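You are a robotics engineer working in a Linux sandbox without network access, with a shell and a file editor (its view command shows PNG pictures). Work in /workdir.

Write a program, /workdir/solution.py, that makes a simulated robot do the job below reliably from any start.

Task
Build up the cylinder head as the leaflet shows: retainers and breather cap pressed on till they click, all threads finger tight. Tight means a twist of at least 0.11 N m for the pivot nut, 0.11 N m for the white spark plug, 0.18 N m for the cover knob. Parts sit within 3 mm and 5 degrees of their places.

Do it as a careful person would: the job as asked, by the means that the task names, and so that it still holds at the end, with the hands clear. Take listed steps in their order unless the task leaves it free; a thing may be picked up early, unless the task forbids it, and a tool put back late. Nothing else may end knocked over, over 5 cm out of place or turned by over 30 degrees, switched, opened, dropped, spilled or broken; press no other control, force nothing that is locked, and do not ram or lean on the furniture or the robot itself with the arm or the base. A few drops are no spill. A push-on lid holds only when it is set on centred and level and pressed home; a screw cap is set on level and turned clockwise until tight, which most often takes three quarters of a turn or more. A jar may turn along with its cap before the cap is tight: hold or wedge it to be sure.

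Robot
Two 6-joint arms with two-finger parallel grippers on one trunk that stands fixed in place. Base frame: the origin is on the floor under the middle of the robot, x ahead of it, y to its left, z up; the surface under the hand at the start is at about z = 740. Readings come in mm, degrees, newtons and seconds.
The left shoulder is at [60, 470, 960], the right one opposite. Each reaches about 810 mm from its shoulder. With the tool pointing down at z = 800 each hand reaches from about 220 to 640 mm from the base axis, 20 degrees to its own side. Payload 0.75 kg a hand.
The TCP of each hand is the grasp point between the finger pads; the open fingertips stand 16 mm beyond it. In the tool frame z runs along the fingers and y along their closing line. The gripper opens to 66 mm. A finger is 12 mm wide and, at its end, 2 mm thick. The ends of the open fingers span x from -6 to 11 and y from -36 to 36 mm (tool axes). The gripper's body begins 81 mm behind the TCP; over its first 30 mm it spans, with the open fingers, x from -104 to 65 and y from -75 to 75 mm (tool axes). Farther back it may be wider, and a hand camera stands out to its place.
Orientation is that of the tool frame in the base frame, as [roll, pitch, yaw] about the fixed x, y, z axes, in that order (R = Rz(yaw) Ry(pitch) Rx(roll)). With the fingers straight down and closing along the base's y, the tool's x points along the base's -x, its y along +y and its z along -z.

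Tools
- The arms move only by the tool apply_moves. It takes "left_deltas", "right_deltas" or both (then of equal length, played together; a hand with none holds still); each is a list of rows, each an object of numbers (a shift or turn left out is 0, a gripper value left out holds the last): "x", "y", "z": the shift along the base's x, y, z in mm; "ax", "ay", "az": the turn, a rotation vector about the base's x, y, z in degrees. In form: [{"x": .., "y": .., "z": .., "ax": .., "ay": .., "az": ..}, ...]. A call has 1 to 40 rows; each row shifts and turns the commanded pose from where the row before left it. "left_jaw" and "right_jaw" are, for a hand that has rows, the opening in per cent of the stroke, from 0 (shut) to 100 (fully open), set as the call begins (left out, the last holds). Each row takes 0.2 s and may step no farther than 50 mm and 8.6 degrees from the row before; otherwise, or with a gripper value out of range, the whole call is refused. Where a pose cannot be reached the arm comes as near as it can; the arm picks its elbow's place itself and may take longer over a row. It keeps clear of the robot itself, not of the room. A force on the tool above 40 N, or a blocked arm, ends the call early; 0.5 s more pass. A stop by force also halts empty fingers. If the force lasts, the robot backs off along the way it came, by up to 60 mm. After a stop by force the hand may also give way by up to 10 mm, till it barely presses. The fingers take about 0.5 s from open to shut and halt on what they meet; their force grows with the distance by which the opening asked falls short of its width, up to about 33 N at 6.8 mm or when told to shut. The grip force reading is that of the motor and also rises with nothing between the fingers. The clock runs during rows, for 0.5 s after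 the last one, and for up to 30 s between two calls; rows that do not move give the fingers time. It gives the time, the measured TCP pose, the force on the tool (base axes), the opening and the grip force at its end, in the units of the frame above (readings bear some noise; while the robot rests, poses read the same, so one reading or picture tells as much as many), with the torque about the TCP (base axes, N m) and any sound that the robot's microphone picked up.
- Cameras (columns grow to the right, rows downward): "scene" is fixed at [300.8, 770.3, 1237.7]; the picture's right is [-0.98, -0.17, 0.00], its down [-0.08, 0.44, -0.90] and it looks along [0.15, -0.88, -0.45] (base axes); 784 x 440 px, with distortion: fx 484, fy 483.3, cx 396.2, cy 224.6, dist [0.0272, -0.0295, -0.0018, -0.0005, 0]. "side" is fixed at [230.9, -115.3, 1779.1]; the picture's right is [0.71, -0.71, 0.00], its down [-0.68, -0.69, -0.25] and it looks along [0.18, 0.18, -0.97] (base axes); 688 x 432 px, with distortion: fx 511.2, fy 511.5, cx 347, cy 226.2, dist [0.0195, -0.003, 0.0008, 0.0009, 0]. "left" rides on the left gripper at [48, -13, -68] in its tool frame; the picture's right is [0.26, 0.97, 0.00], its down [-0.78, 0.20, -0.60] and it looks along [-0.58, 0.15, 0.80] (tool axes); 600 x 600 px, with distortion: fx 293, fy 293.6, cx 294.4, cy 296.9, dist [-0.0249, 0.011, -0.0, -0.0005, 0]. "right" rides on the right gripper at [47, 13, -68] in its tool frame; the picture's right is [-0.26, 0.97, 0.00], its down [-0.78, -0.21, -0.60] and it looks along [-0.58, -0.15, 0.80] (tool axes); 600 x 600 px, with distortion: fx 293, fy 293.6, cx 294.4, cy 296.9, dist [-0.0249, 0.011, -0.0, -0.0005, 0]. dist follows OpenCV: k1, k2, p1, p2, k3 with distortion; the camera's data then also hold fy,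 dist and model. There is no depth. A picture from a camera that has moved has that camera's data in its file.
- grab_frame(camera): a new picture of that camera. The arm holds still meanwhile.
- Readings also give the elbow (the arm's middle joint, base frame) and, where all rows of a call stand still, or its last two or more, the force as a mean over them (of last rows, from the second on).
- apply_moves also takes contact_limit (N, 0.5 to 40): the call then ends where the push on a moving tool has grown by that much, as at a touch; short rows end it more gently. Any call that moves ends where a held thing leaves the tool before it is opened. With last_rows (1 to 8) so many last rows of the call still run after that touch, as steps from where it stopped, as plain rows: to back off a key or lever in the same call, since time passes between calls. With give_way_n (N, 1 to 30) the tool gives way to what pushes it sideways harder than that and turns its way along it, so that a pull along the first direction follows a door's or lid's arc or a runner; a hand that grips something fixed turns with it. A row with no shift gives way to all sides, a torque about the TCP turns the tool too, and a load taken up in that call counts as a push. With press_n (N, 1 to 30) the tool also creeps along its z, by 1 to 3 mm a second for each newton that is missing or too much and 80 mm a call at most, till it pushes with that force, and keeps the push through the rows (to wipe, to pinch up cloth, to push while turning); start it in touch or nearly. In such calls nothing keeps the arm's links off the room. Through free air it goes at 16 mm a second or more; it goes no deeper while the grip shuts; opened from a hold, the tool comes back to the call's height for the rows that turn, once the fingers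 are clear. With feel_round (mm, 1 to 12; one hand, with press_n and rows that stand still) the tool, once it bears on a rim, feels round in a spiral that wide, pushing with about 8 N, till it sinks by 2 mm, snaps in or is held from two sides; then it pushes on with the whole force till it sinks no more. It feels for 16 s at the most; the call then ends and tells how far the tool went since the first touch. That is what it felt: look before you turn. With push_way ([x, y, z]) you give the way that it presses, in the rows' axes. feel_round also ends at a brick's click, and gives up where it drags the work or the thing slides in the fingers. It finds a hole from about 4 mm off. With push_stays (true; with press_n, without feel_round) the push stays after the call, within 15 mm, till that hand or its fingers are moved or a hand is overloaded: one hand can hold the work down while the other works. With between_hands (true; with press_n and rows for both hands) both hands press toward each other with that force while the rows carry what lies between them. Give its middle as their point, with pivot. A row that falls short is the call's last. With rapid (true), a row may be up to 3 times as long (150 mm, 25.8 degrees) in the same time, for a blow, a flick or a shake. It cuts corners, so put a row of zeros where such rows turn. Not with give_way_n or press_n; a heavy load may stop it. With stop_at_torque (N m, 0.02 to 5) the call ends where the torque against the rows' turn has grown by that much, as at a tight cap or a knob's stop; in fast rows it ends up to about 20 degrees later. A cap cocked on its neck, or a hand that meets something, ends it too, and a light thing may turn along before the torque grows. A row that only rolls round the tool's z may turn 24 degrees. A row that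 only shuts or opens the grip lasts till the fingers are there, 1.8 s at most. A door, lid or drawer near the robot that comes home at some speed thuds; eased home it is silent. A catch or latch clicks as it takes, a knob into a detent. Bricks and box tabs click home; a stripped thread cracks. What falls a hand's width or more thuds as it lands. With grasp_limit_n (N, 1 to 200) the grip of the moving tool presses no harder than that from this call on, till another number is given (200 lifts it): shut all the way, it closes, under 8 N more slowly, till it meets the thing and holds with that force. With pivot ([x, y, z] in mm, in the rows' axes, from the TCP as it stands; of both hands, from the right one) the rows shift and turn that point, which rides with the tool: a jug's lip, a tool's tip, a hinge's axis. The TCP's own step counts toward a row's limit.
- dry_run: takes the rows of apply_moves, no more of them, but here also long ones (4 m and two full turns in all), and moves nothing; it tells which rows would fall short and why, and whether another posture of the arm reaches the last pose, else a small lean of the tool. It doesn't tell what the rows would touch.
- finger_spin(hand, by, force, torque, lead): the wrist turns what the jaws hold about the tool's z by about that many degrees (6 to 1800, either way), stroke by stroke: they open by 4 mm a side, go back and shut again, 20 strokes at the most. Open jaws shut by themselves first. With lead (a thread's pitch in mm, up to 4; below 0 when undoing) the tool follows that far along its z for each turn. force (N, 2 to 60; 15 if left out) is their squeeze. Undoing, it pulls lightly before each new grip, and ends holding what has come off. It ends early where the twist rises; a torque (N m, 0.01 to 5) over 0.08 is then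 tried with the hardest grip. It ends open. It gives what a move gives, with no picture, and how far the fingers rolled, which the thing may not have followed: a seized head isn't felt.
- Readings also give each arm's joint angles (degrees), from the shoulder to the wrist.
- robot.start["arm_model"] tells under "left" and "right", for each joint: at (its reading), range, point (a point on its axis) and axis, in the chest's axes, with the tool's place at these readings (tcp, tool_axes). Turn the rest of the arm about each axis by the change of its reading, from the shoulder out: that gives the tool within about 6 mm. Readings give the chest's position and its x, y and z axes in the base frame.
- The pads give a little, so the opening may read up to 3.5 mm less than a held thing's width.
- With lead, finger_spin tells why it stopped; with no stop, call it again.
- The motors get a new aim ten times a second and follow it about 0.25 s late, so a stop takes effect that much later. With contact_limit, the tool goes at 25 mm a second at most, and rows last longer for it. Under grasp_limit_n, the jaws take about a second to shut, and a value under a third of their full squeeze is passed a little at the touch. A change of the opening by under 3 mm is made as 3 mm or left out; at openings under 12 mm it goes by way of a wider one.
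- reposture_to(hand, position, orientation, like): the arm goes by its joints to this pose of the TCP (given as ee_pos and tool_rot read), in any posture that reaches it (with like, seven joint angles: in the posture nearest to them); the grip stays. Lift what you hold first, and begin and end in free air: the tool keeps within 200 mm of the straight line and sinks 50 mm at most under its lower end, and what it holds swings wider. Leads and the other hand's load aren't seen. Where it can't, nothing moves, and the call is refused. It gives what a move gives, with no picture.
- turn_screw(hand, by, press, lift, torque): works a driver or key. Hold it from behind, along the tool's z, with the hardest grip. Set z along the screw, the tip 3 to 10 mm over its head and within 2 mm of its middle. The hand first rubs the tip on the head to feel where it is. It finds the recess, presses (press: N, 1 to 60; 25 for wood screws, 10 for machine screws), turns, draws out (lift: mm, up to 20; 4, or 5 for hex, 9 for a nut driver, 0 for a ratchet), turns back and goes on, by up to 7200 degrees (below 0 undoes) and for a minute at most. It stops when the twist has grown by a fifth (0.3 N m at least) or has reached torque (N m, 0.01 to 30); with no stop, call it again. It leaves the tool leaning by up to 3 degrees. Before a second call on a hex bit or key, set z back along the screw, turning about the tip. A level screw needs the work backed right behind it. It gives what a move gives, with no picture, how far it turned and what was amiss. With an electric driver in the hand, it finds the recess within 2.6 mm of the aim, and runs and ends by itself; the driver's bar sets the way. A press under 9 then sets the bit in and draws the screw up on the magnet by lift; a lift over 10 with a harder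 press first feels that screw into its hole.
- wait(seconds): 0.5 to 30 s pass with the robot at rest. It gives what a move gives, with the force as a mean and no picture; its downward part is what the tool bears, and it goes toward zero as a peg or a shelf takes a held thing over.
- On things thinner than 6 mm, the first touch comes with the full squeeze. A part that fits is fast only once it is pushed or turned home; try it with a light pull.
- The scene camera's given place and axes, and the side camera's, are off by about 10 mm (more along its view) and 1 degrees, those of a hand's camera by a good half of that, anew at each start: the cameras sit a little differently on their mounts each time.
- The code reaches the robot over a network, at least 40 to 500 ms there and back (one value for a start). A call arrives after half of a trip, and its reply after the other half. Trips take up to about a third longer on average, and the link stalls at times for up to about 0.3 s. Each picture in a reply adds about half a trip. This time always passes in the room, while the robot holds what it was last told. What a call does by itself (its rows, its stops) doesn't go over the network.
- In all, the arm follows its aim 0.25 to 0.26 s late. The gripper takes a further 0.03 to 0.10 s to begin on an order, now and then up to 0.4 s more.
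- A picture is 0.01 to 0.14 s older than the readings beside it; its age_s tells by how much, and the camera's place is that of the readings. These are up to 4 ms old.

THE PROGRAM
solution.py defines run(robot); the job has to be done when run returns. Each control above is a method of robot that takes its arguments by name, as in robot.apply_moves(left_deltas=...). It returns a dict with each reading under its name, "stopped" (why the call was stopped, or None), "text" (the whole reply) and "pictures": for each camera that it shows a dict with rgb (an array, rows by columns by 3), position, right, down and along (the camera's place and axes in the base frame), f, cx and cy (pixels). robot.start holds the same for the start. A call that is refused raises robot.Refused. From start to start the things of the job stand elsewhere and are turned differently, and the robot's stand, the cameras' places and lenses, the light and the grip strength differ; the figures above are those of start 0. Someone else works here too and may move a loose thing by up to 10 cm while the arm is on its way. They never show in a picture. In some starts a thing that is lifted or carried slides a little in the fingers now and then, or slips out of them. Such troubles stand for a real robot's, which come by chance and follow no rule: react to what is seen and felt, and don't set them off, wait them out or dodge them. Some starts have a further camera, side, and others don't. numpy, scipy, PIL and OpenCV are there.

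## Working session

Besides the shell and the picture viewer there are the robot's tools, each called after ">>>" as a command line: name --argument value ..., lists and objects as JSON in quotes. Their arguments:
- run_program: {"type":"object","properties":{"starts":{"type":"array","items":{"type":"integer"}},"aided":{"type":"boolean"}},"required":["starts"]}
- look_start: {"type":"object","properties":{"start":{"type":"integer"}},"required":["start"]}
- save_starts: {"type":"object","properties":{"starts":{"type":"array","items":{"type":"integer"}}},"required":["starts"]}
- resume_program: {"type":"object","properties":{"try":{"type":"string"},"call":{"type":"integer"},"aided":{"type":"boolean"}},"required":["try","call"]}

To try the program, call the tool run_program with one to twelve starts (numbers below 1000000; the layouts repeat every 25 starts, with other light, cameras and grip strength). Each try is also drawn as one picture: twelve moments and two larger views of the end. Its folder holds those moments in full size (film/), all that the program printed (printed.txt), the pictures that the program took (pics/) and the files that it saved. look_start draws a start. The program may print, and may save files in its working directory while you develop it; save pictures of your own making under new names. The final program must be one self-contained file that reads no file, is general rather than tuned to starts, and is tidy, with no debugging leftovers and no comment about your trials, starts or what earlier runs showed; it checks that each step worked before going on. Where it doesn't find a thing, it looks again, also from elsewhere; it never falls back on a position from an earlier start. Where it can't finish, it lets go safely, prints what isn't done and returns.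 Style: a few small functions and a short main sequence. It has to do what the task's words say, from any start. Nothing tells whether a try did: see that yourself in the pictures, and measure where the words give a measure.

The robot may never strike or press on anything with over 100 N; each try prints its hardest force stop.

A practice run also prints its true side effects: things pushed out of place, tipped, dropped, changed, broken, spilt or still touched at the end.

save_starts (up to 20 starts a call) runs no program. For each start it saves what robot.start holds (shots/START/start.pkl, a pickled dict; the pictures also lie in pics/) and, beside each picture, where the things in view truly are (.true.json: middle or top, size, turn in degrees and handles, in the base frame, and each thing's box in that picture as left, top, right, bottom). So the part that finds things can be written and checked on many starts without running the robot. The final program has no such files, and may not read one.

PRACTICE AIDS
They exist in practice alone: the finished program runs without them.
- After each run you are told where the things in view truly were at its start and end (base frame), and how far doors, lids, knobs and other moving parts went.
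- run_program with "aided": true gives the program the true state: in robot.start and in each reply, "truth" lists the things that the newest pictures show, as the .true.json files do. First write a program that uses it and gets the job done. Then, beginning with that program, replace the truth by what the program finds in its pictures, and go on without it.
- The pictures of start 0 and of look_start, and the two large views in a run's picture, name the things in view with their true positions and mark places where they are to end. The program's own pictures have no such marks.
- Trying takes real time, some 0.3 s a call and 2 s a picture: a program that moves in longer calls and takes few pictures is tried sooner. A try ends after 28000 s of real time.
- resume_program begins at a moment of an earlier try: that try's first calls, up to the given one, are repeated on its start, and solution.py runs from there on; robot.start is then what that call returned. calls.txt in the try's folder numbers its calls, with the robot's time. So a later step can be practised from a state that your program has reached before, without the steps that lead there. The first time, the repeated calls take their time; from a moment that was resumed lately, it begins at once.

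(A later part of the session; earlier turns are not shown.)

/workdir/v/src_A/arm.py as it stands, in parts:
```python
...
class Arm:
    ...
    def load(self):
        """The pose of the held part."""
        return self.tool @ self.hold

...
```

```bash
cd /workdir; cat tools/ld.py | head -40; cat > tools/crops.py <<'E'
import sys,json,glob,cv2,numpy as np
run,pt,a,b=sys.argv[1],np.array(eval(sys.argv[2]),float),int(sys.argv[3]),int(sys.argv[4]);N=int(sys.argv[5]) if len(sys.argv)>5 else 12;R=int(sys.argv[6]) if len(sys.argv)>6 else 70
out=[]
for f in sorted(glob.glob(f'runs/{run}/pics/*.json'),key=lambda f:int(f.split('/')[-1].split('_')[0])):
    n=int(f.split('/')[-1].split('_')[0])
    if not a<=n<=b or 'true' in f: continue
    c=json.load(open(f));d=pt-c['position'];z=d@c['along']
    if z<30 or z>330: continue
    u,v=c['cx']+c['f']*(d@c['right'])/z,c['cy']+c['f']*(d@c['down'])/z
    if not(30<u<570 and 30<v<570): continue
    im=cv2.imread(f[:-5]+'.png');r=int(R*c['f']/z)
    im=cv2.resize(cv2.getRectSubPix(im,(2*r,2*r),(u,v)),(300,300),interpolation=cv2.INTER_CUBIC);cv2.putText(im,f'{n} {z:.0f}',(3,15),0,.55,(0,255,255),1);out.append(im)
print(len(out));out=[out[i] for i in np.unique(np.linspace(0,len(out)-1,N).astype(int))]
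out+=[out[0]*0]*(-len(out)%4)
cv2.imwrite(sys.argv[7] if len(sys.argv)>7 else 'v/crops.png',np.vstack([np.hstack(out[i:i+4]) for i in range(0,len(out),4)]))
E
python3 tools/crops.py 033_start220 "620,-320,750" 0 1060 12 80 v/c1.png; python3 tools/crops.py 033_start210 "445,-66,860" 1020 1430 20 110 v/c2.png; grep -v grab runs/033_start210/calls.txt | awk 'NR%40==0' | tr '\n' ';'
```

```text
"""load(run,call) -> team, offline"""
import sys; sys.path[:0]=['/workdir/tools','/workdir/dev']
from over import *
def state_at(run,call):
    first,H,team=U(open(f'/workdir/runs/{run}/state_{call}.pkl','rb')).load();W.H=H
    if team.scene.parts[12].fixture: team.scene.take_in(team.scene.parts[12])
    team.scene.place_deck(*[a.cal.base()[:3,3] for a in team.arms]);team.tally=Counter()
    return team
136
148
71 189.2 s apply_moves;141 282.5 s apply_moves;216 416.5 s apply_moves;297 534.0 s apply_moves;384 665.9 s apply_moves;466 786.7 s reposture_to;533 957.6 s apply_moves;604 1111.9 s apply_moves;672 1267.3 s apply_moves;741 1401.1 s apply_moves;812 1547.9 s apply_moves;893 1699.8 s apply_moves;1011 1803.3 s apply_moves;1075 1964.7 s apply_moves;1141 2083.6 s apply_moves;1205 2210.5 s apply_moves;1273 2390.2 s apply_moves;1344 2597.2 s apply_moves;1415 2772.3 s apply_moves;
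```

View /workdir/v/c1.png

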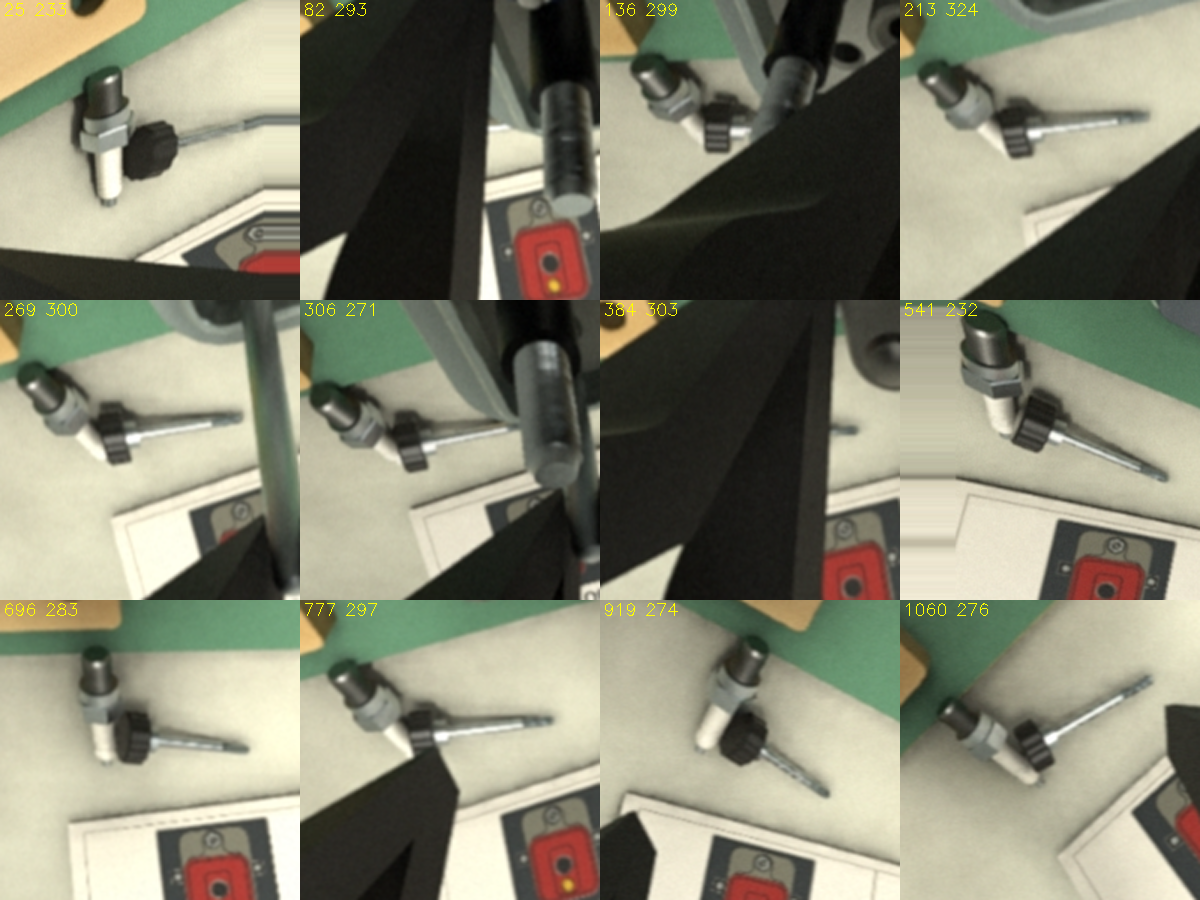

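View /workdir/v/c2.png

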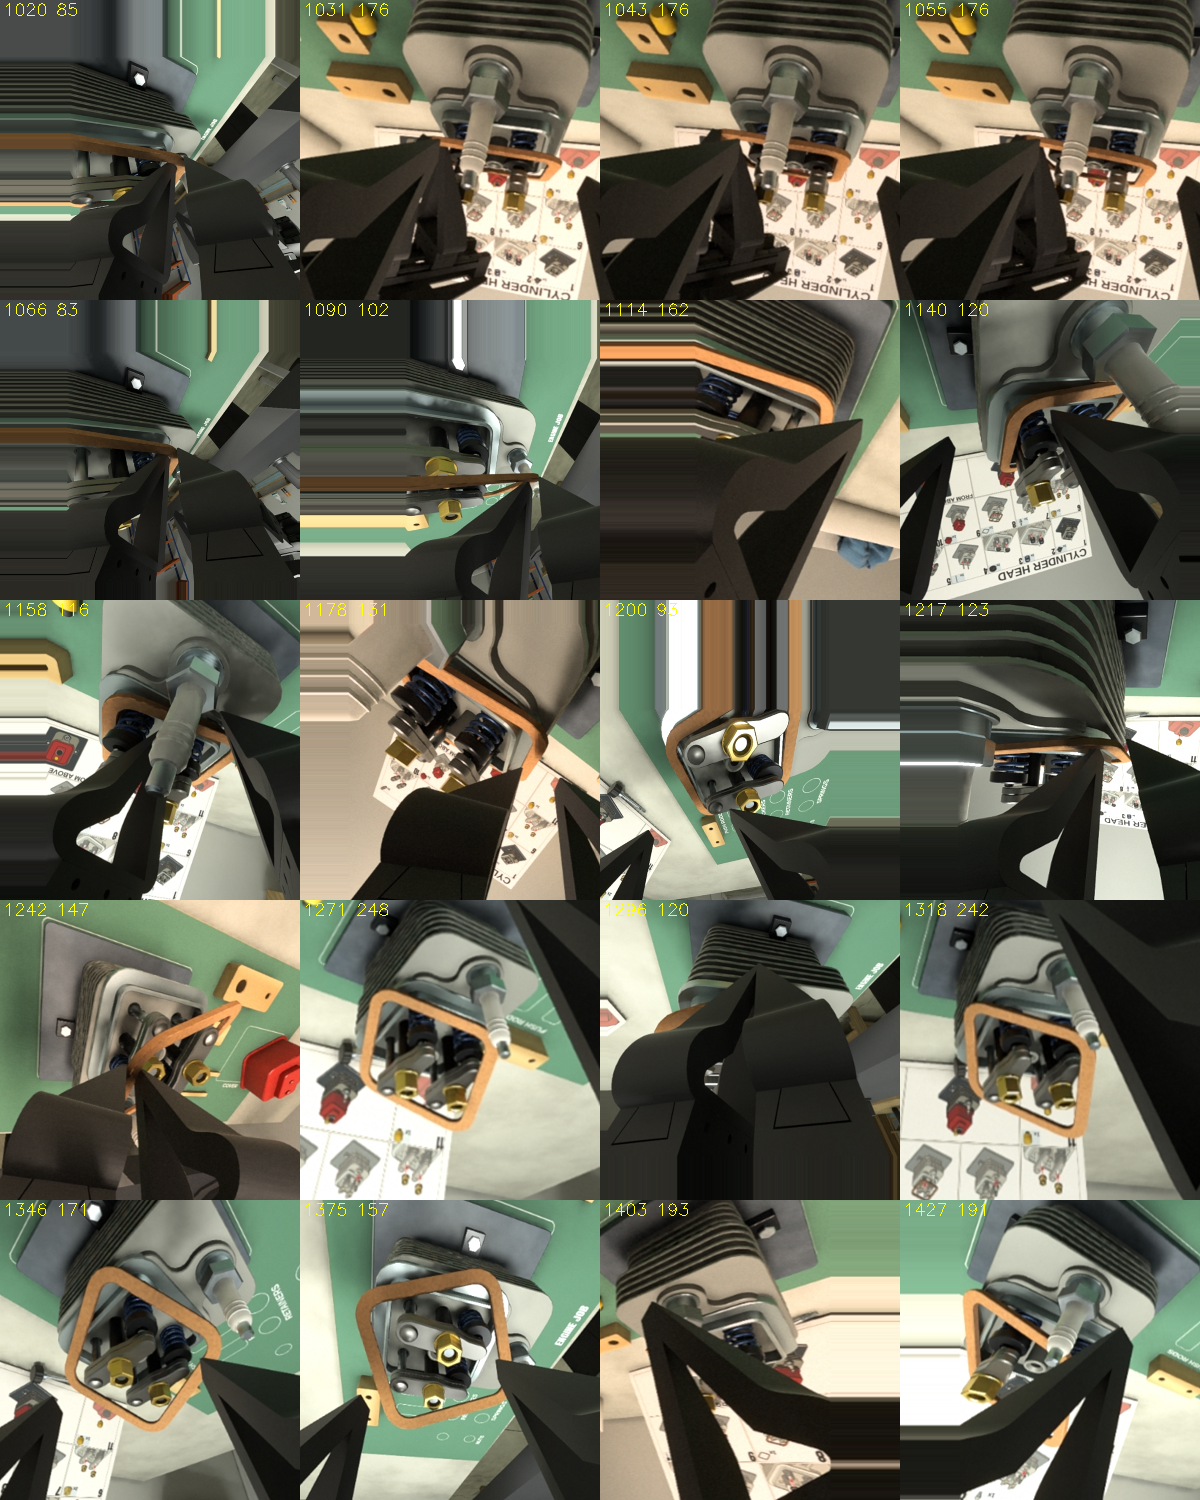

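```bash
cd /workdir; sed -n '1,235p;420,470p' src/find.py
```

```text
from parts import *

# ---------------------------------------------------------------- finding things

BOARD_COLOUR = np.float32([0.5, 0.72, 0.637])
SHEET = pose((0, 0, -BOARD_THICK), np.c_[-Y, (0.5, 0, 0.866), (-0.866, 0, 0.5)])
SHEET_REDS = np.vstack([ring(9, 0, (-36, 66), 8), ring(8, 0, (83, 147), 8), ring(16, 0, (121, 55), 12)])
SHEET_EDGES = Shape([prism(plate((420, 300), 0, -2, (0, 152)), 0)], [plate((69, 67), 0, 0, (121, 48))], step=4)
STAND = np.vstack([apply(SHEET, SHEET_EDGES.corners), plate((1, 440), 0, -BOARD_THICK, (190, 0))])


def depth_map(picture, solids):
    """For each pixel its ray, and how deep in the picture that meets one of the solids."""
    height, width = picture.rgb.shape[:2]
    grid = np.float32(np.mgrid[1.5:width:4, 1.5:height:4].T)
    matrix = np.vstack([np.c_[np.diag(picture.focal), picture.centre], Z])
    flat = cv2.undistortPoints(grid.reshape(-1, 1, 2), matrix, picture.dist)[:, 0]
    rays = np.c_[flat, np.ones(len(flat))] @ picture.pose[:3, :3].T
    depth = np.min([entry(solid, picture.pose[:3, 3], rays) for solid in solids] + [np.full(len(rays), 3000)], 0)
    return (cv2.resize(np.float32(a).reshape(*grid.shape[:2], -1), (width, height)) for a in (rays, depth))


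def ground(picture, rays):
    """Masks of the pixels that should show bare board and bare table."""
    eye = picture.pose[:3, 3]
    reach = [(eye[2] - z) / np.maximum(-rays[..., 2], 1e-3) for z in (0, -BOARD_THICK)]
    top, low = ((np.abs(eye[:2] + rays[..., :2] * t[..., None] - BOARD_MIDDLE) - np.divide(BOARD_SIZE, 2)).max(2) for t in reach)
    free = cv2.erode(np.uint8(picture.depth > reach[0] - 1), np.ones((3, 3))) > 0
    return free & (top < -1), free & (top > 1) & (low > 1) & (low < 170) & (picture.depth < reach[1] + 5)


def log_colour(picture, board):
    """Colour in logarithms, balanced on the board's green, or on the grey of the room where that isn't in view."""
    rgb = cv2.GaussianBlur(np.float32(picture.rgb), (0, 0), 1) + 4
    green = rgb[..., 1] > 1.2 * rgb[..., 0]
    grey = 1.4 * np.percentile(rgb[~green][::7], 70, axis=0)
    green &= rgb[..., 1] / grey[1] > np.maximum(rgb[..., 2] / grey[2], 0.15)
    green &= board if (green & board).sum() > 500 else green
    return np.log(rgb / (np.median(rgb[green], 0) / BOARD_COLOUR if green.sum() > 500 else grey))


def study(picture, solids):
    """Note, for each pixel, how far off the known things are and how much it looks like each of the parts' colours."""
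    rays, picture.depth = depth_map(picture, solids + picture.hands)
    board, table = ground(picture, rays)
    colour = log_colour(picture, board)
    red, blue = colour[..., 0] - colour[..., 1], colour[..., 2] - colour[..., 1]
    odd = colour - board[..., None] * np.log(BOARD_COLOUR)
    off_hue = np.hypot(odd[..., 0] - odd[..., 1], odd[..., 2] - odd[..., 1])
    bare, light = board | table, 0
    for blur, spread in ((75, 1.0), (37, 0.3), (25, 0.15)):
        weight = np.float32(bare * np.exp(-(off_hue / 0.12) ** 2 - ((odd[..., 1] - light) / spread) ** 2))
        total, count = (cv2.blur(cv2.blur(a, (blur, blur)), (blur, blur)) for a in (weight * odd[..., 1], weight))
        light = (total + 0.01 * light) / (count + 0.01)
    shade = colour[..., 1] - light
    glare = board & (unit(rays)[..., 2] < -0.93) & (np.hypot(red, blue) < 0.17) & (shade < 0.25)
    maps = [cv2.dilate((blue - 0.17) / 0.1, np.ones((3, 3))), np.minimum((-blue - 0.3) / 0.12, (0.27 - red) / 0.07),
            np.min([(red - 0.19) / 0.06, (0.45 - red) / 0.06, (-blue - 0.18) / 0.08], 0), (red - 0.42) / 0.2,
            np.where(glare & (shade > -0.75), 0.4, bare * np.minimum((-shade - 0.65) / 0.25, (0.28 - np.abs(red - 0.03)) / 0.08)),
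            bare * np.minimum((shade - np.where(board, -0.2, 0.03)) / 0.1, (0.22 - np.hypot(red, blue)) / 0.08)]
    unusual = np.maximum(off_hue / 0.12, np.abs(odd[..., 1] - light) / 0.17) - 1
    maps.append(bare * np.maximum(np.minimum(unusual, -np.max(maps[YELLOW:BLACK], 0)), -0.6))
    picture.tints = np.clip(maps, -1, 1).astype(np.float16)
    picture.tints[:WHITE, picture.rgb.min(2) > 235] = 0


def hide(picture, solids):
    """Take what these solids cover out of a studied picture."""
    _, depth = depth_map(picture, solids)
    covered = cv2.dilate(np.uint8(depth < picture.depth), np.ones((3, 3))) > 0
    picture.depth = np.minimum(picture.depth, depth)
    picture.tints[:, covered] = np.minimum(picture.tints[:, covered], 0)


def spot(picture, points):
    """Pixels of points in the camera's frame, their rows and columns, and whether nothing known hides them."""
    uv = picture.pixels(points)
    u, v = (np.clip(np.rint(uv[..., k]).astype(int), 0, picture.rgb.shape[1 - k] - 1) for k in (0, 1))
    inside = (np.abs(uv[..., 0] - u) < 1) & (np.abs(uv[..., 1] - v) < 1) & (points[..., 2] > 15)
    return uv, v, u, inside & (points[..., 2] < picture.depth[v, u] + 4)


def find_leaflet(pictures):
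    """The pose of the leaflet's foot, from its red drawings; None where they don't show."""
    frames = np.array([pose((x, y, 0), turn(yaw * Z)) for x in range(140, 271, 10) for y in range(-200, 201, 10) for yaw in range(-18, 19, 3)])
    score = 0
    for picture in pictures:
        _, v, u, seen = spot(picture, apply_each(inv(picture.pose) @ frames @ SHEET, SHEET_REDS))
        score = score + (seen * np.float32(picture.tints[RED, v, u])).mean(1)

    def place(x):
        return frames[score.argmax()] @ nudge((8 * x[0], 8 * x[1], 0, 0, 0, 3 * x[2]))

    x, _, _ = fit([(p, SHEET_EDGES) for p in pictures], lambda x: [inv(p.pose) @ place(x) @ SHEET for p in pictures], np.zeros(3), (14, 8, 4))
    return place(x) if score.max() > 0.4 else None


def resting(kind, places, turns):
    """Poses with the part's middle over each place, set down on what is there, and by how much each would rock."""
    frames = np.tile(np.eye(4), (len(places), 1, 1))
    frames[:, :3, :3] = turns
    frames[:, :3, 3] = np.c_[places, np.zeros(len(places))] - turns @ kind.middle
    points = apply_each(frames, kind.hull)
    gap = points[..., 2] - floor_height(points)
    frames[:, 2, 3] -= gap.min(1)
    gap -= gap.min(1, keepdims=True)
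    lever = points[..., :2] - apply_each(frames, kind.middle + [kind.weight * Z])[..., :2]
    rock = np.max([np.where(lever @ way[:2] > -1, gap, 99).min(1) for way in ring(1, 0, sides=6)], 0)
    return frames, rock


def settled(kind, frame):
    """The pose into which a part falls from this one, on flat ground."""
    up = frame[2, :3]
    ups = [like[:3, :3] @ rest[2] * (1.4 if rest is kind.rests[0] else 1) for like in kind.alike(np.eye(4)) for rest in kind.rests]
    near = max(ups, key=lambda other: other @ up)
    rotation = frame[:3, :3] @ turn(unit(np.cross(near, up)) * angle(near, up))
    return resting(kind, apply(frame, kind.middle)[None, :2], rotation[None])[0][0]


def likeness(picture, kind, frames, blur):
    """For each pose the evidence in a picture, from -1 to 1, and how much of the part would show."""
    views, skin, rows = inv(picture.pose) @ frames, kind.sketch.skin, kind.sketch.rows
    eyes = inv(views)[:, :3, 3]

    def facing(points, normals):
        return eyes @ normals.T - (points * normals).sum(1)

    def mean(values, weights):
        return np.bincount(n, values * weights, len(frames)) / (np.bincount(n, weights, len(frames)) + 1e-9)

    area = facing(skin[:, :3], skin[:, 3:6])
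    n, k = np.nonzero(area > 0)
    _, v, u, seen = spot(picture, apply_each(views, skin[:, :3])[n, k])
    colour, shown = (mean(seen * a, area[n, k]) for a in (picture.tints[kind.tints[skin[k, 6].astype(int)], v, u], 1))
    f1, f2 = (facing(rows[:, :3], rows[:, i:i + 3]) > 0 for i in (6, 9))
    n, k = np.nonzero((f1 != f2) | (f1 & (rows[:, 12] != Shape.SMOOTH)))
    points, ways = np.einsum("nij,nkj->kni", views[n, :3, :3], rows[k, :6].reshape(-1, 2, 3))
    uv, _, _, seen = spot(picture, points + views[n, :3, 3])
    miss = picture.misfit(uv, picture.pixels(points + ways + views[n, :3, 3]) - uv)
    scale = 1.5 + blur * picture.focal[0] / views[n, 2, 3].clip(30)
    return (colour + mean(seen * (1 - 2 * np.minimum(miss / scale, 1)), rows[k, 13])) / 2, shown


def evidence(pictures, kind, frames, blur):
    """Mean likeness over the pictures, in which the nearer count more."""
    total, weight = np.zeros(len(frames)), 0.4
    for picture in pictures:
        near = 150 / np.maximum(norm(frames[:, :3, 3] - picture.pose[:3, 3], axis=1), 120)
        like, shown = likeness(picture, kind, frames, blur)
        total, weight = total + near * like, weight + near * shown
    return total / weight


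def sightings(pictures, kind, middle, reach):
    """Places round a middle where, seen from above, the colours lie as the part's would; best first."""
    grid = np.dstack(np.meshgrid(*[np.arange(m - r, m + r + 1, 2.0) for m, r in zip(middle, reach)], indexing="ij"))
    points = np.dstack([grid, floor_height(grid) + min(kind.breadth / 2.5, 30)])
    total, count = 0, 0.4
    for picture in pictures:
        _, v, u, seen = spot(picture, apply(inv(picture.pose), points))
        total, count = total + seen * np.float32(picture.tints[:, v, u]), count + seen
    votes, skin, half, score = np.float32(total / count), kind.shape.skin, int(kind.size / 4) + 1, -1
    for yaw in range(0, 360, 15):
        cells = np.rint((skin[:, :3] - kind.middle) @ (turn(yaw * Z) @ kind.rests[0])[:2].T / 2).astype(int) + half
        stamps = np.zeros((len(votes), 2 * half + 1, 2 * half + 1), np.float32)
        stamps[kind.tints[skin[:, 6].astype(int)], cells[:, 0], cells[:, 1]] = 1
        score = np.maximum(score, sum(cv2.filter2D(votes[k], -1, stamps[k] / stamps.sum(), borderType=cv2.BORDER_CONSTANT) for k in set(kind.tints)))
    peaks = (score >= cv2.dilate(score, np.ones((9, 9)))) & (score > 0.03)
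    found = []
    for place in grid[peaks][np.argsort(-score[peaks])]:
        if all(norm(place - other) > kind.size / 6 + 10 for other in found):
            found.append(place)
    return found


def best_views(pictures, point, count=3):
    def worth(picture):
        points = apply(inv(picture.pose), point + ring(12, 3, sides=8))
        return spot(picture, points)[3].mean() / norm(points[0])

    return [picture for picture in sorted(pictures, key=worth, reverse=True)[:count] if worth(picture) > 0]


def climb(pictures, kind, places, turns, blurs, keep):
    """Random hill climbing from each of these poses, of which fewer go on at each stage."""
    rng, propped = np.random.default_rng(0), 25 if kind.size > 45 else 7
    for blur, count in zip(blurs, keep):
        tries = max(5, 200 // len(places))
        kin = np.repeat(np.arange(len(places)), tries)
        shake = blur * rng.normal(size=(len(kin), 5)) * rng.choice((0, 0.3, 1), (len(kin), 5))
        shake[::tries] = 0
        places, turns = places[kin] + 0.7 * shake[:, :2], Rotation.from_rotvec(shake[:, 2:] * 3 / kind.size) * turns[kin]
        frames, rock = resting(kind, places, turns.as_matrix())
        usual = np.abs(frames[:, 2, 2] - kind.rests[0][2, 2]) < 0.4
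        score = evidence(pictures, kind, frames, blur) - np.minimum(rock / (propped + 10 * blur), 3 / propped) + 0.04 * usual
        best = score.reshape(-1, tries).argmax(1) + np.arange(0, len(kin), tries)
        best = best[np.argsort(-score[best])[:count]]
        places, turns = places[best], turns[best]
    return score[best[0]], frames[best[0]]


def match(pictures, kind, place):
    """The evidence for the part lying about there, and its likeliest pose."""
    pictures = best_views(pictures, np.r_[place, floor_height(place) + 5])
    leans = (0, 0.35, -0.35) if np.ptp(floor_height(place + ring(kind.size / 2, 0)[:, :2])) else (0,)
    turns = Rotation.from_matrix([turn(yaw * Z) @ turn(np.degrees(lean) * np.cross(Z, rest @ kind.long) + 0) @ rest
                                  for rest in kind.rests for lean in leans for yaw in range(0, 360, 20)])
    places = np.tile(place, (len(turns), 1))
    score, frame = climb(pictures, kind, places, turns, np.geomspace(2 + kind.size / 25, 1, 6), (40, 24, 12, 6, 3, 1))
    return compare(pictures, kind, frame) if score > -0.1 else (score, frame)


def compare(pictures, kind, frame):
    """The likeliest of a pose and those that look much like it: end for end, or rolled over."""
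    if kind in (COVER, GASKET):
        changes = [turn(yaw * Z) for yaw in range(0, 360, 90)]
    else:
        rolls = range(0, 360, 90) if kind.turns < 3 else range(0, 360 // kind.turns, 20)
        changes = [turn(flip * Y) @ turn(roll * kind.long) for flip in (0, 180) for roll in rolls]
    shifts = np.outer(np.array([0, -1, 1]) * min(kind.size / 6, 10), frame[:3, :3] @ kind.long)
    places = np.repeat(apply(frame, kind.middle) + shifts, len(changes), 0)[:, :2]
    turns = Rotation.from_matrix(np.tile(frame[:3, :3] @ changes, (len(shifts), 1, 1)))
    return climb(pictures, kind, places, turns, (2.5, 2, 1.4, 1, 0.6), (12, 6, 3, 2, 1))


def filled(picture):
    """A picture that shows only the springs, as solid blots."""
    colour, blots = log_colour(picture, False), np.zeros_like(picture.rgb)
    blue = cv2.morphologyEx(np.uint8(colour[..., 2] - colour[..., 1] > 0.2), cv2.MORPH_OPEN, np.ones((2, 2)))
    for outline in cv2.findContours(cv2.morphologyEx(blue, cv2.MORPH_CLOSE, np.ones((9, 9))), cv2.RETR_EXTERNAL, cv2.CHAIN_APPROX_SIMPLE)[0]:
        cv2.fillConvexPoly(blots, cv2.convexHull(outline), (200, 200, 200))
    return picture.repainted(blots)


    def relocate(self, part, pictures, reach, hints=()):
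        """Look for a part round where it was last seen, minding that a lookalike may be what lies there."""
        part.lose()
        rivals = {other: other.pose for other in self.parts
                  if other.kind is self.LOOKALIKES.get(part.kind) and not other.perched and not other.sure}
        self.locate([part, *rivals], pictures, part.last_seen[:2], (reach, reach), hints, least=0.12 if floor_height(part.last_seen) >= 0 else 0.07)
        for other, former in rivals.items():
            other.pose = other.pose if part.pose is None and other.pose is not None else former

    def confirm(self, part, picture):
        """Check in a close picture that the part lies where and how it was believed to."""
        kind, former = part.kind, part.pose
        if part.perched or part.sure:
            sink, rock = (0.3, 1) if part.perched else (0.1, 0.3)
            part.pose, share, _ = track(kind, former, [picture], (1, 1, sink, rock, rock, 3), (5, 5, 12 * sink, 8 * rock, 8 * rock, 15))
            if not self.shows(part, picture, part.pose, share):
                self.refute(part)
        else:
            self.relocate(part, [picture], 20 + kind.size / 2, [part.middle()[:2]])
            part.sure = part.pose is not None and norm(turn_vector(inv(former) @ kind.nearest(part.pose, former))) < 35
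            if not part.sure:
                part.lose()
            elif kind.sided:
                part.pose = kind.nearest(part.pose, former)
        return part.pose is not None
```

```bash
cd /workdir; sed -n '235,300p' src/find.py; sed -n '/def look(/,/def wake/p' src/arm.py | head -75; sed -n '/^class Calibration/,/^class \|^def [a-z]*(.*):$/p' src/kin.py | head -110; sed -n '/^class Picture/,/def pixels/p' src/sight.py; cat tools/p1.py | head -30
```

```text
def refit(kind, frame, pictures, spread, axes=None, wide=False):
    """A pose near `frame` fitted to the pictures' edges, and the share of them that were found.

    How large the part seems tells little of how far off it is, so its scale is left free.
    """
    middle = pose(kind.middle)
    axes = pose(apply(frame, kind.middle)) if axes is None else axes
    views, x = [(filled(picture) if kind.coiled else picture, kind.shape) for picture in pictures], np.zeros(7)

    def at(x):
        return axes @ nudge(x[:6] * spread) @ inv(axes) @ frame

    def place(x):
        scaled = at(x) @ middle @ pose(rotation=np.eye(3) * (1 + x[6] * min(0.05, 1.5 / kind.size))) @ inv(middle)
        return [inv(picture.pose) @ scaled for picture in pictures]

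    if wide:
        x = search(views, place, x, np.geomspace(25, 3, 9))
    x, _, share = fit(views, place, x, (8, 5, 3, 2))
    return kind.nearest(at(x), frame), share


def track(kind, frame, pictures, spread, leeway, usual=0.75, axes=None):
    """Like refit; but where less than the usual share is found, the part may have shifted by the leeway. Tells whether it has."""
    near = refit(kind, frame, pictures, spread, axes)
    far = refit(kind, frame, pictures, leeway, axes, wide=True) if near[1] < usual - 0.1 else near
    return (*far, True) if far[1] > max(near[1] + 0.1 / len(pictures), 0.5) else (*near, False)


def polish(kind, frame, pictures):
    """Like refit, for a resting part; one that stands on flat ground is set dead level."""
    axis = frame[:3, 2]
    up = Z if kind is ROCKER else Z * np.sign(axis[2])
    level = angle(axis, up) < 14 and (kind is GASKET or not np.ptp(floor_height(apply(frame, kind.hull))))
    if level:
        frame = about(apply(frame, kind.middle), unit(np.cross(axis, up)) * angle(axis, up)) @ frame
    for _ in range(2):
        frame = resting(kind, apply(frame, kind.middle)[None, :2], frame[None, :3, :3])[0][0]
        frame, share = refit(kind, frame, pictures, (2, 2, 0.1, 0.05, 0.05, 8) if level else (2, 2, 0.3, 3, 3, 5))
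    if kind.turns > 6 and not level:
        frame = frame @ pose(rotation=turn(bearing(frame[2, :2]) * Z))
    return frame, share


def decide(kind, frame, pictures):
    """The best of a pose and its twins, each polished; one that lies as such parts do has a head start."""
    def worth(frame):
        usual = min(abs(frame[2, 2] - rest[2, 2]) for rest in kind.rests) < 0.5
        support = np.concatenate([picture.support(kind.shape, inv(picture.pose) @ frame) for picture in pictures] + [[0]])
        return support.mean() + evidence(pictures, kind, frame[None], 0.6)[0] + 0.11 * usual

    centre = kind.shape.skin[:, :3].mean(0)
    fits = [polish(kind, frame @ about(centre, 180 * axis), pictures) for axis in (0 * X, *kind.twins)]
    return max(fits, key=lambda found: worth(found[0]))


def overlap(a, b):
    """Whether two (kind, pose) take up the same room."""
    return any((depth_outside(moved(k1.shape.solids, f1), apply(f2, k2.sketch.skin[:, :3])) < 2).mean() > 0.25
               for (k1, f1), (k2, f2) in ((a, b), (b, a)))


def allot(leads, wanted):
    """Of the (evidence, kind, pose) leads those that fit together best, at most as many of each kind as are wanted."""
    if not leads:
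    def look(self, part=None, fit_fingers=False):
        """A picture for seeing that part; its pose is fitted to the fixtures in it."""
        picture = self.snap()
        if fit_fingers:
            self.cal.learn(picture, finger_outline(self.gap), lambda state: inv(self.cal.seat(state)), 0.82)
        self.frame(picture)
        picture.blind = moved(picture.hands + self.scene.part_solids(), inv(picture.pose))
        self.orient(picture)
        self.frame(picture)
        self.scene.screen(picture, part)
        note("look", self, picture, part)  # dev
        return picture

    def looks(self, part):
        """That picture, and the other hand's too if it is watching."""
        pictures = [arm.look(part) for arm in (self, self.mate) if not arm.parked]
        return pictures[:1] + [picture for picture in pictures[1:] if picture.share > 0.5]
class Calibration:
    """Kalman filter of what one arm's readings leave out.

    State: the work's place and turn (4), the camera's seat (6), steady (6) and passing (6) joint errors.
    """

    PRIOR = np.r_[25, 25, 3, 3, 5, 5, 8, 0.7, 0.7, 0.7, 1.5, 1, 1, 3, 2.5, 4, np.zeros(6)]
    PLAY = np.array([0.1, 0.12, 0.12, 0.25, 0.25, 0.3])

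    def __init__(self, work, mount):
        self.work, self.mount, self.q = work, mount, None
        self.state, self.spread = np.zeros(22), np.diag(self.PRIOR ** 2)

    def base(self, state=None):
        """The shoulder's pose in the work frame."""
        s = self.state if state is None else state
        return inv(self.work @ pose(s[:3], turn(s[3] * Z)))

    def offset(self, state=None):
        s = self.state if state is None else state
        return s[10:16] + s[16:]

    def tool(self, q, state=None):
        return self.base(state) @ forward(q + self.offset(state))

    def seat(self, state=None):
        return self.mount @ nudge((self.state if state is None else state)[4:10])

    def travel(self, q):
        """The passing errors fade as the joints move."""
        way = 1e3 if self.q is None else np.abs(q - self.q) + 0.1 * np.abs(q - self.q).max()
        keep = np.r_[np.ones(16), np.exp(-(way + 0.3) / 12) * np.ones(6)]
        self.q, self.state = q, self.state * keep
        self.spread = keep[:, None] * self.spread * keep + np.diag((1 - keep ** 2) * np.r_[np.zeros(16), self.PLAY] ** 2)

    def follow(self, motion):
        """The board has made this motion."""
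        self.work = inv(self.base()) @ motion @ self.base() @ self.work

    def loosen(self, mm):
        """The board may have shifted by about that much."""
        self.spread = self.spread + np.diag(np.r_[mm, mm, 0, mm / 4, np.zeros(18)] ** 2)

    def learn(self, picture, shape, frame_of, least=0):
        """Correct the state from a shape that stands at frame_of(state) before the camera.

        Gives the share of it that was found, or a half where too little of it is in view.
        """
        root = np.linalg.cholesky(self.spread + 1e-9 * np.eye(22))
        views, x, fits = [(picture, shape)], np.zeros(22), []

        def place(x):
            return [frame_of(self.state + root @ x)]

        found = list(linearise(views, place, x))
        if not found or len(found[0][1]) < 40:
            return 0.5
        doubt = np.median(norm(found[0][4], axis=(1, 2)))
        for attempt in range(4 if doubt > 10 else 1):
            if doubt > 4:
                x = search(views, place, x, np.geomspace(doubt, 3, int(doubt ** 0.4) + 7), attempt)
            fits.append(fit(views, place, x, (7, 4, 2, 2)))
            if fits[-1][2] > max(least, 0.65):
                break
        x, information, share = max(fits, key=lambda result: result[2])
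        if share > max(least, np.interp(doubt, (6, 15), (0.45, 0.62))):
            self.state, self.spread = self.state + root @ x, root @ inv(information) @ root.T
        return share
class Picture:
    """A camera frame. `blind` holds the solids that block its view, in its own frame, and `hands` those of the robot."""

    def __init__(self, data):
        self.rgb = np.ascontiguousarray(data["rgb"])
        self.focal = np.array([data["f"], data.get("fy", data["f"])])
        self.centre = np.array([data["cx"], data["cy"]])
        self.dist = np.array(data.get("dist", np.zeros(5)), float)
        u, _, v = np.linalg.svd(np.c_[data["right"], data["down"], data["along"]])
        self.pose = pose(data["position"], u @ v)
        self.blind, self.hands = [], []

    def pixels(self, points):
"""offline planning over layouts with found poses"""
import sys; sys.path[:0]=['/workdir/tools']
from surv import *
from job import *
KINDS={k.name:k for k in NAMES.values()}
FOUND={**pickle.load(open('/workdir/v/foundA.pkl','rb')),**pickle.load(open('/workdir/v/foundB.pkl','rb'))}
def team_for(L):
    T,H=start_truth(L);work=pose(H);S=Scene();S.place_deck(*[apply(inv(work),shoulder(s)) for s in("left","right")]);S.stand=FOUND[L][1]
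    for name,f,sc,ok,t in FOUND[L][0]:
        p=next(p for p in S.parts if p.kind.name==name and p.pose is None);p.pose=f
    arms=[]
    for s in('left','right'):
        a=Arm.__new__(Arm);a.side=s;a.shoulder=shoulder(s);a.mount=MOUNT[s];a.scene=S;a.cal=Calibration(pose(-a.shoulder)@work,a.mount);a.q=np.array([-10*np.sign(a.shoulder[1]),-25,125,0,70,0]);a.whim=np.zeros(6);a.held=None;arms.append(a)
    arms[0].mate,arms[1].mate=arms[::-1]
    for a in arms: a.parked=True;a.gap=66
    return arms,S,H
def lean_of(g): return round(np.degrees(np.arctan2(-g.tool[2,0],-g.tool[2,2])))
if __name__=='__main__':
  for L in map(int,sys.argv[1:]):
    arms,S,H=team_for(L);o=[];t0=time.time()
    for part in S.parts:
        k=part.kind;w=k.name.split()[-1][:3]+':'
        try:
            for n in range(4):
                plan=choose(arms,S,part);c,j=giving(plan.arm,S.relief(part),plan.ends,plan.grasp.hold,plan.grasp.width);end=plan.ends.poses[j]
                w+=f"{plan.arm.side[0]}{plan.cost:.0f}/{lean_of(plan.grasp)}"+(f"~{norm(turn_vector(inv(plan.grasp.tool)@plan.grasp.hold)):.0f}" if np.abs(plan.grasp.tool-plan.grasp.hold).max()>.01 else '')+('' if plan.ends.final else f"({end[0,3]:.0f},{end[1,3]:.0f},{angle(end[:3,2],Z):.0f})>")
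                if plan.ends.final:
                    if k is GASKET: w+=f"d{end[2,3]-98:.0f}"
                    break
                rest=min(k.rests,key=lambda r:norm(r[2]-end[2,:3]) if k.turns<3 else min(abs(r[2,2]-e[2,2]) for e in k.alike(end)));best=None
```

```bash
cd /workdir; python3 tools/crops.py 033_start210 "445,-66,870" 955 1125 24 120 v/c2.png; sed -n '955,1125p' runs/033_start210/calls.txt | awk '{printf "%s:%s:%s ", $1,$2,substr($4,1,1)}'; grep -n "GASKET" src/*.py | cut -c1-230; sed -n '/^def giving/,/^def choose/p' src/plan.py
```

```text
91
955:1752.7:g 956:1754.5:a 957:1754.8:g 958:1755.3:g 959:1757.1:a 960:1757.4:g 961:1758.0:g 962:1759.7:a 963:1760.0:g 964:1760.6:g 965:1762.3:a 966:1762.6:g 967:1763.1:g 968:1764.9:a 969:1765.2:g 970:1765.8:g 971:1767.5:a 972:1767.9:g 973:1768.4:g 974:1770.0:a 975:1770.3:g 976:1770.8:g 977:1772.4:a 978:1772.7:g 979:1773.2:g 980:1775.0:a 981:1775.3:g 982:1775.9:g 983:1777.9:a 984:1778.2:g 985:1778.8:g 986:1780.5:a 987:1780.8:g 988:1781.3:g 989:1783.1:a 990:1783.4:g 991:1784.0:g 992:1785.5:a 993:1785.9:g 994:1786.4:g 995:1788.2:a 996:1788.5:g 997:1789.0:g 998:1790.8:a 999:1791.1:g 1000:1791.7:g 1001:1793.4:a 1002:1793.7:g 1003:1794.3:g 1004:1796.1:a 1005:1796.4:g 1006:1796.9:g 1007:1798.8:a 1008:1799.2:g 1009:1799.7:g 1010:1801.9:a 1011:1803.3:a 1012:1803.6:g 1013:1804.2:g 1014:1806.2:a 1015:1807.2:r 1016:1808.6:a 1017:1808.9:g 1018:1809.7:g 1019:1816.8:a 1020:1818.0:r 1021:1819.4:a 1022:1819.7:g 1023:1822.3:a 1024:1823.3:r 1025:1824.8:a 1026:1825.1:g 1027:1828.2:a 1028:1835.3:a 1029:1836.4:r 1030:1837.5:r 1031:1838.9:a 1032:1839.2:g 1033:1845.4:a 1034:1846.5:r 1035:1847.6:r 1036:1849.0:a 1037:1852.3:a 1038:1852.6:g 1039:1858.3:a 1040:1858.6:g 1041:1863.5:a 1042:1869.3:a 1043:1869.7:g 1044:1877.3:a 1045:1877.6:g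 1046:1881.6:a 1047:1881.9:g 1048:1885.5:a 1049:1885.8:g 1050:1888.3:a 1051:1888.7:g 1052:1891.6:a 1053:1891.9:g 1054:1895.1:a 1055:1895.4:g 1056:1900.7:a 1057:1904.4:a 1058:1904.8:g 1059:1912.3:a 1060:1912.7:g 1061:1918.4:a 1062:1918.7:g 1063:1928.9:a 1064:1929.9:r 1065:1934.0:a 1066:1934.3:g 1067:1939.1:a 1068:1939.4:g 1069:1946.6:a 1070:1947.0:g 1071:1959.3:a 1072:1959.6:g 1073:1962.2:a 1074:1962.5:g 1075:1964.7:a 1076:1965.0:g 1077:1966.7:a 1078:1967.0:g 1079:1968.7:a 1080:1969.0:g 1081:1970.7:a 1082:1971.0:g 1083:1972.8:a 1084:1973.1:g 1085:1974.9:a 1086:1975.2:g 1087:1976.9:a 1088:1977.2:g 1089:1979.0:a 1090:1980.2:a 1091:1981.2:r 1092:1988.1:a 1093:1991.7:a 1094:1992.0:g 1095:1994.7:a 1096:1995.0:g 1097:1996.7:a 1098:1997.0:g 1099:1998.7:a 1100:1999.0:g 1101:2000.8:a 1102:2001.1:g 1103:2002.8:a 1104:2003.1:g 1105:2004.8:a 1106:2005.2:g 1107:2006.9:a 1108:2007.2:g 1109:2008.7:a 1110:2009.1:g 1111:2010.8:a 1112:2011.9:r 1113:2018.2:a 1114:2022.6:a 1115:2029.3:a 1116:2029.7:g 1117:2032.3:a 1118:2032.6:g 1119:2034.3:a 1120:2034.6:g 1121:2036.1:a 1122:2036.4:g 1123:2037.9:a 1124:2038.2:g 1125:2039.9:a src/find.py:216:    if kind in (COVER, GASKET):
src/find.py:269:    level = angle(axis, up) < 14 and (kind is GASKET or not np.ptp(floor_height(apply(frame, kind.hull))))
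src/find.py:314:    GROUPS = [COVER], [GASKET], [SPRING, NUT, CAP], [KNOB, PLUG, ROCKER, RETAINER, ROD]
src/job.py:191:        if max(norm(shift) / within, norm(spin / (1.6, 1.6, 1 if arm.held.kind is GASKET else 2))) < patience:
src/job.py:279:            if kind is GASKET:      # hook its far side on the lip, so that the near one clears it
src/job.py:391:    stride = (tips @ way).min() - (apply(gasket.goal, GASKET.hull) @ way).max()
src/job.py:592:    caught = part.kind is GASKET and part.perched and norm((part.pose - part.goal)[:3, 3]) < 12
src/parts.py:94:GASKET = Kind("gasket", [(piece, CORK) for piece in band(plate((98, 94), 18, 0), plate((80, 76), 9, 0), 4)], [], [UPRIGHT],
src/parts.py:147:    singles = [(PLUG, -54.2, 81.4), (GASKET, 18, 98), (COVER, 18, 102), (KNOB, 18, 110), (CAP, 46, 157.7)]
src/plan.py:123:    if kind is GASKET:      # no finger fits between it and the lip, so its far side is set down and the near one let fall
def giving(arm, relief, ends, hold, width, limit=np.inf):
    """The cost and the number of the best end; a part that gets a first turn there should go on through the next three.

    Some reach is to be left over, since a part seldom sits in the fingers quite as planned.
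    """
    tools = ends.poses @ hold
    fees = ends.fees
    if ends.final:
        jammed = relief.room(apply_each(tools, finger_points(width - 1))) < -2
        fees = fees + RISKY * jammed + 20 * np.exp(-arm.spare(lifted(tools, ends.lift)).clip(0) / 14)
    if ends.turning:
        fees = fees + np.minimum(sum(np.roll(strain(arm, tools, 0), -k) for k in (1, 2, 3)) / 6, RISKY)
    return cheapest(arm, relief, tools, width + 5, fees, ends.lift, ends.lean, limit)


def takings(arm, relief, part, grasp):
    """The cost, the part's pose and the grasp's number for each way in which the arm can take it, the cheap ones first."""
    starts, count = part.kind.alike(part.pose, in_use=True), len(grasp.fee)
    tools = (starts[:, None] @ grasp.tool).reshape(-1, 4, 4)
    costs, ready = strain(arm, tools) + np.tile(grasp.fee, len(starts)), []
    order = np.argsort(costs)[:np.isfinite(costs).sum()]
    for n in range(0, len(order), 400):
        batch, bound = order[n:n + 400], costs[order[n + 400]] + 1.5 if n + 400 < len(order) else np.inf
        ready = sorted([*ready, *zip(costs[batch] + cramp(relief, tools[batch], grasp.gap[batch % count]), batch)])
        yield from ((cost, starts[k // count], k % count) for cost, k in ready if cost < bound)
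        ready = [(cost, k) for cost, k in ready if bound <= cost < np.inf]


def goal_ends(part):
    """The poses from which a part settles into its place."""
    kind = part.kind
    poses = spun(part.seat(), 24 if kind.turns > 2 else kind.turns)
    if kind is GASKET:      # no finger fits between it and the lip, so its far side is set down and the near one let fall
        poses = poses @ pose(Z - 1.5 * X) @ about(-44 * X, -11 * Y)
    return Ends(poses, np.zeros(1), kind.clear + 15 - kind.loose, kind.lean, True, kind is NUT)


def free_spots(arms, relief, kind):
    """A few bare spots of the board: those that suit both arms, and those that suit each."""
    spots = np.mgrid[-160:101:10, -335:336:10, 0:1].reshape(3, -1).T * 1.0
    taken = relief.tops[1].reshape(relief.SIZE) > 0.5
    room = cv2.distanceTransform(np.uint8(~taken), cv2.DIST_L2, 5)[tuple(relief.cells(spots).T)] * relief.CELL
    free = (room > kind.breadth / 2 + 20) & (np.abs(spots[:, :2] - BOARD_MIDDLE) < np.divide(BOARD_SIZE, 2) - 15 - kind.size / 6).all(1)
    spots, crowding = spots[free, :2], np.maximum(kind.size / 2 + 35 - room[free], 0)
    reach = [np.abs(norm(spots - arm.cal.base()[:2, 3], axis=1) - 430) + 2 * crowding for arm in arms]
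    chosen = []
    for cost, count in zip([np.max(reach, 0), *reach], (4, 6, 8)):
        for spot in spots[np.argsort(cost)]:
            if len(chosen) < count and all(norm(spot - other) > 50 for other in chosen):
                chosen.append(spot)
    return chosen


def aside_ends(arms, scene, part):
    """The poses in which a part may be set aside, each with the cost of bringing it from there to its place."""
    kind, relief, goal = part.kind, scene.relief(part), goal_ends(part)
    rests = [rest for rest in kind.rests if angle(rest[:, 2], Z) < 130 and (rest is kind.rests[0] or angle(part.pose[:3, 2], Z) > 55)]
    stands = [(spot, turn(yaw * Z), rest) for spot in free_spots(arms, scene.relief(), kind) for yaw in range(0, 360, 30) for rest in rests]
    hulls = [apply(resting(kind, spot[None], (yaw @ rest)[None])[0][0], kind.hull) for spot, yaw, rest in stands]
    stands = [stand for stand, hull in zip(stands, hulls) if hull[:, 2].min() < 1 and relief.room(hull + 9 * Z) >= 4.5]
    if not stands:
        raise Setback("there is no free spot on the board")
    spots, yaws, rests = map(np.array, zip(*stands))

    def poses(tilt):
        frames = resting(kind, spots, yaws @ turn(tilt) @ rests)[0]
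        return (frames[:, None] @ kind.alike(np.eye(4), in_use=True)).reshape(-1, 4, 4)

    settled, onward, plain = poses(0 * X), 100 + angle(rests[:, :, 2], Z), grasps(kind)
    for arm, (_, hold, width, gap, fee) in itertools.product(arms, list(zip(*plain))[::2]):
        cost = fee + giving(arm, relief, goal, hold, width)[0]
        if cost < RISKY:
            tools = settled @ hold
            low = apply_each(tools, np.vstack([finger_points(gap)[:8], HOUSING.corners - 5 * Z]))[..., 2].min(1) < 0.3
            costs = cost + np.where(low, np.inf, strain(arm, tools)).reshape(len(spots), -1)
            if len(k := np.flatnonzero(costs.min(1) < onward)):
                best = tools.reshape(len(spots), -1, 4, 4)[k, costs[k].argmin(1)]
                onward[k] = np.minimum(onward[k], costs[k].min(1) + cramp(relief, best, gap) - 3)
    tilts = np.unique([share * kind.topple * axis for share in (-1, -0.5, 0, 0.5, 1) for axis in (X, 1.5 * Y * (kind is ROCKER))], axis=0)
    unsteady = np.where((rests == kind.rests[0]).all((1, 2)), 1 / 4, 5)
    fees = [np.repeat(onward + unsteady * norm(tilt), len(settled) // len(spots)) for tilt in tilts]
    return Ends(np.vstack([poses(tilt) for tilt in tilts]), np.concatenate(fees) + 14 + 15 * part.detours, 45, STEEPEST, False)


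def plain_ends(arm, scene):
    """The poses of the held part with the hand upright over a bare spot, as low as it can go."""
    kind = arm.held.kind
    height = np.vstack([finger_points(arm.gap), apply(arm.hold, kind.hull)])[:, 2].max() + 1.5
    tools = [spun(pose((*spot, height))) @ pose(rotation=DOWN) for spot in free_spots([arm], scene.relief(arm.held), kind)]
    return Ends(np.reshape(tools, (-1, 4, 4)) @ arm.hold, 0, 45, STEEPEST, False)


def transfer(arms, scene, part, ends, grasp, best=Plan()):
    """The best plan for taking the part to one of the ends."""
    before, after = scene.relief(), scene.relief(part)
    grasp = grasp._replace(fee=grasp.fee + sum(12 * ends.final * (angle(grasp.hold[:, 2, :3], axis) < 13) for axis in part.balked))
    for arm in arms:
        tried = set()
        for cost, start, k in takings(arm, before, part, grasp):
            if cost + ends.fees.min() + 1.5 >= best.cost or len(tried) > 150:
                break
            if grasp.hold[k].tobytes() not in tried:
                tried.add(grasp.hold[k].tobytes())
                cost += giving(arm, after, ends, grasp.hold[k], grasp.width[k], best.cost - cost)[0]
                best = Plan(cost, arm, start, Grasp(*[column[k] for column in grasp]), ends) if cost < best.cost else best
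    return best


def choose(arms, scene, part):
```

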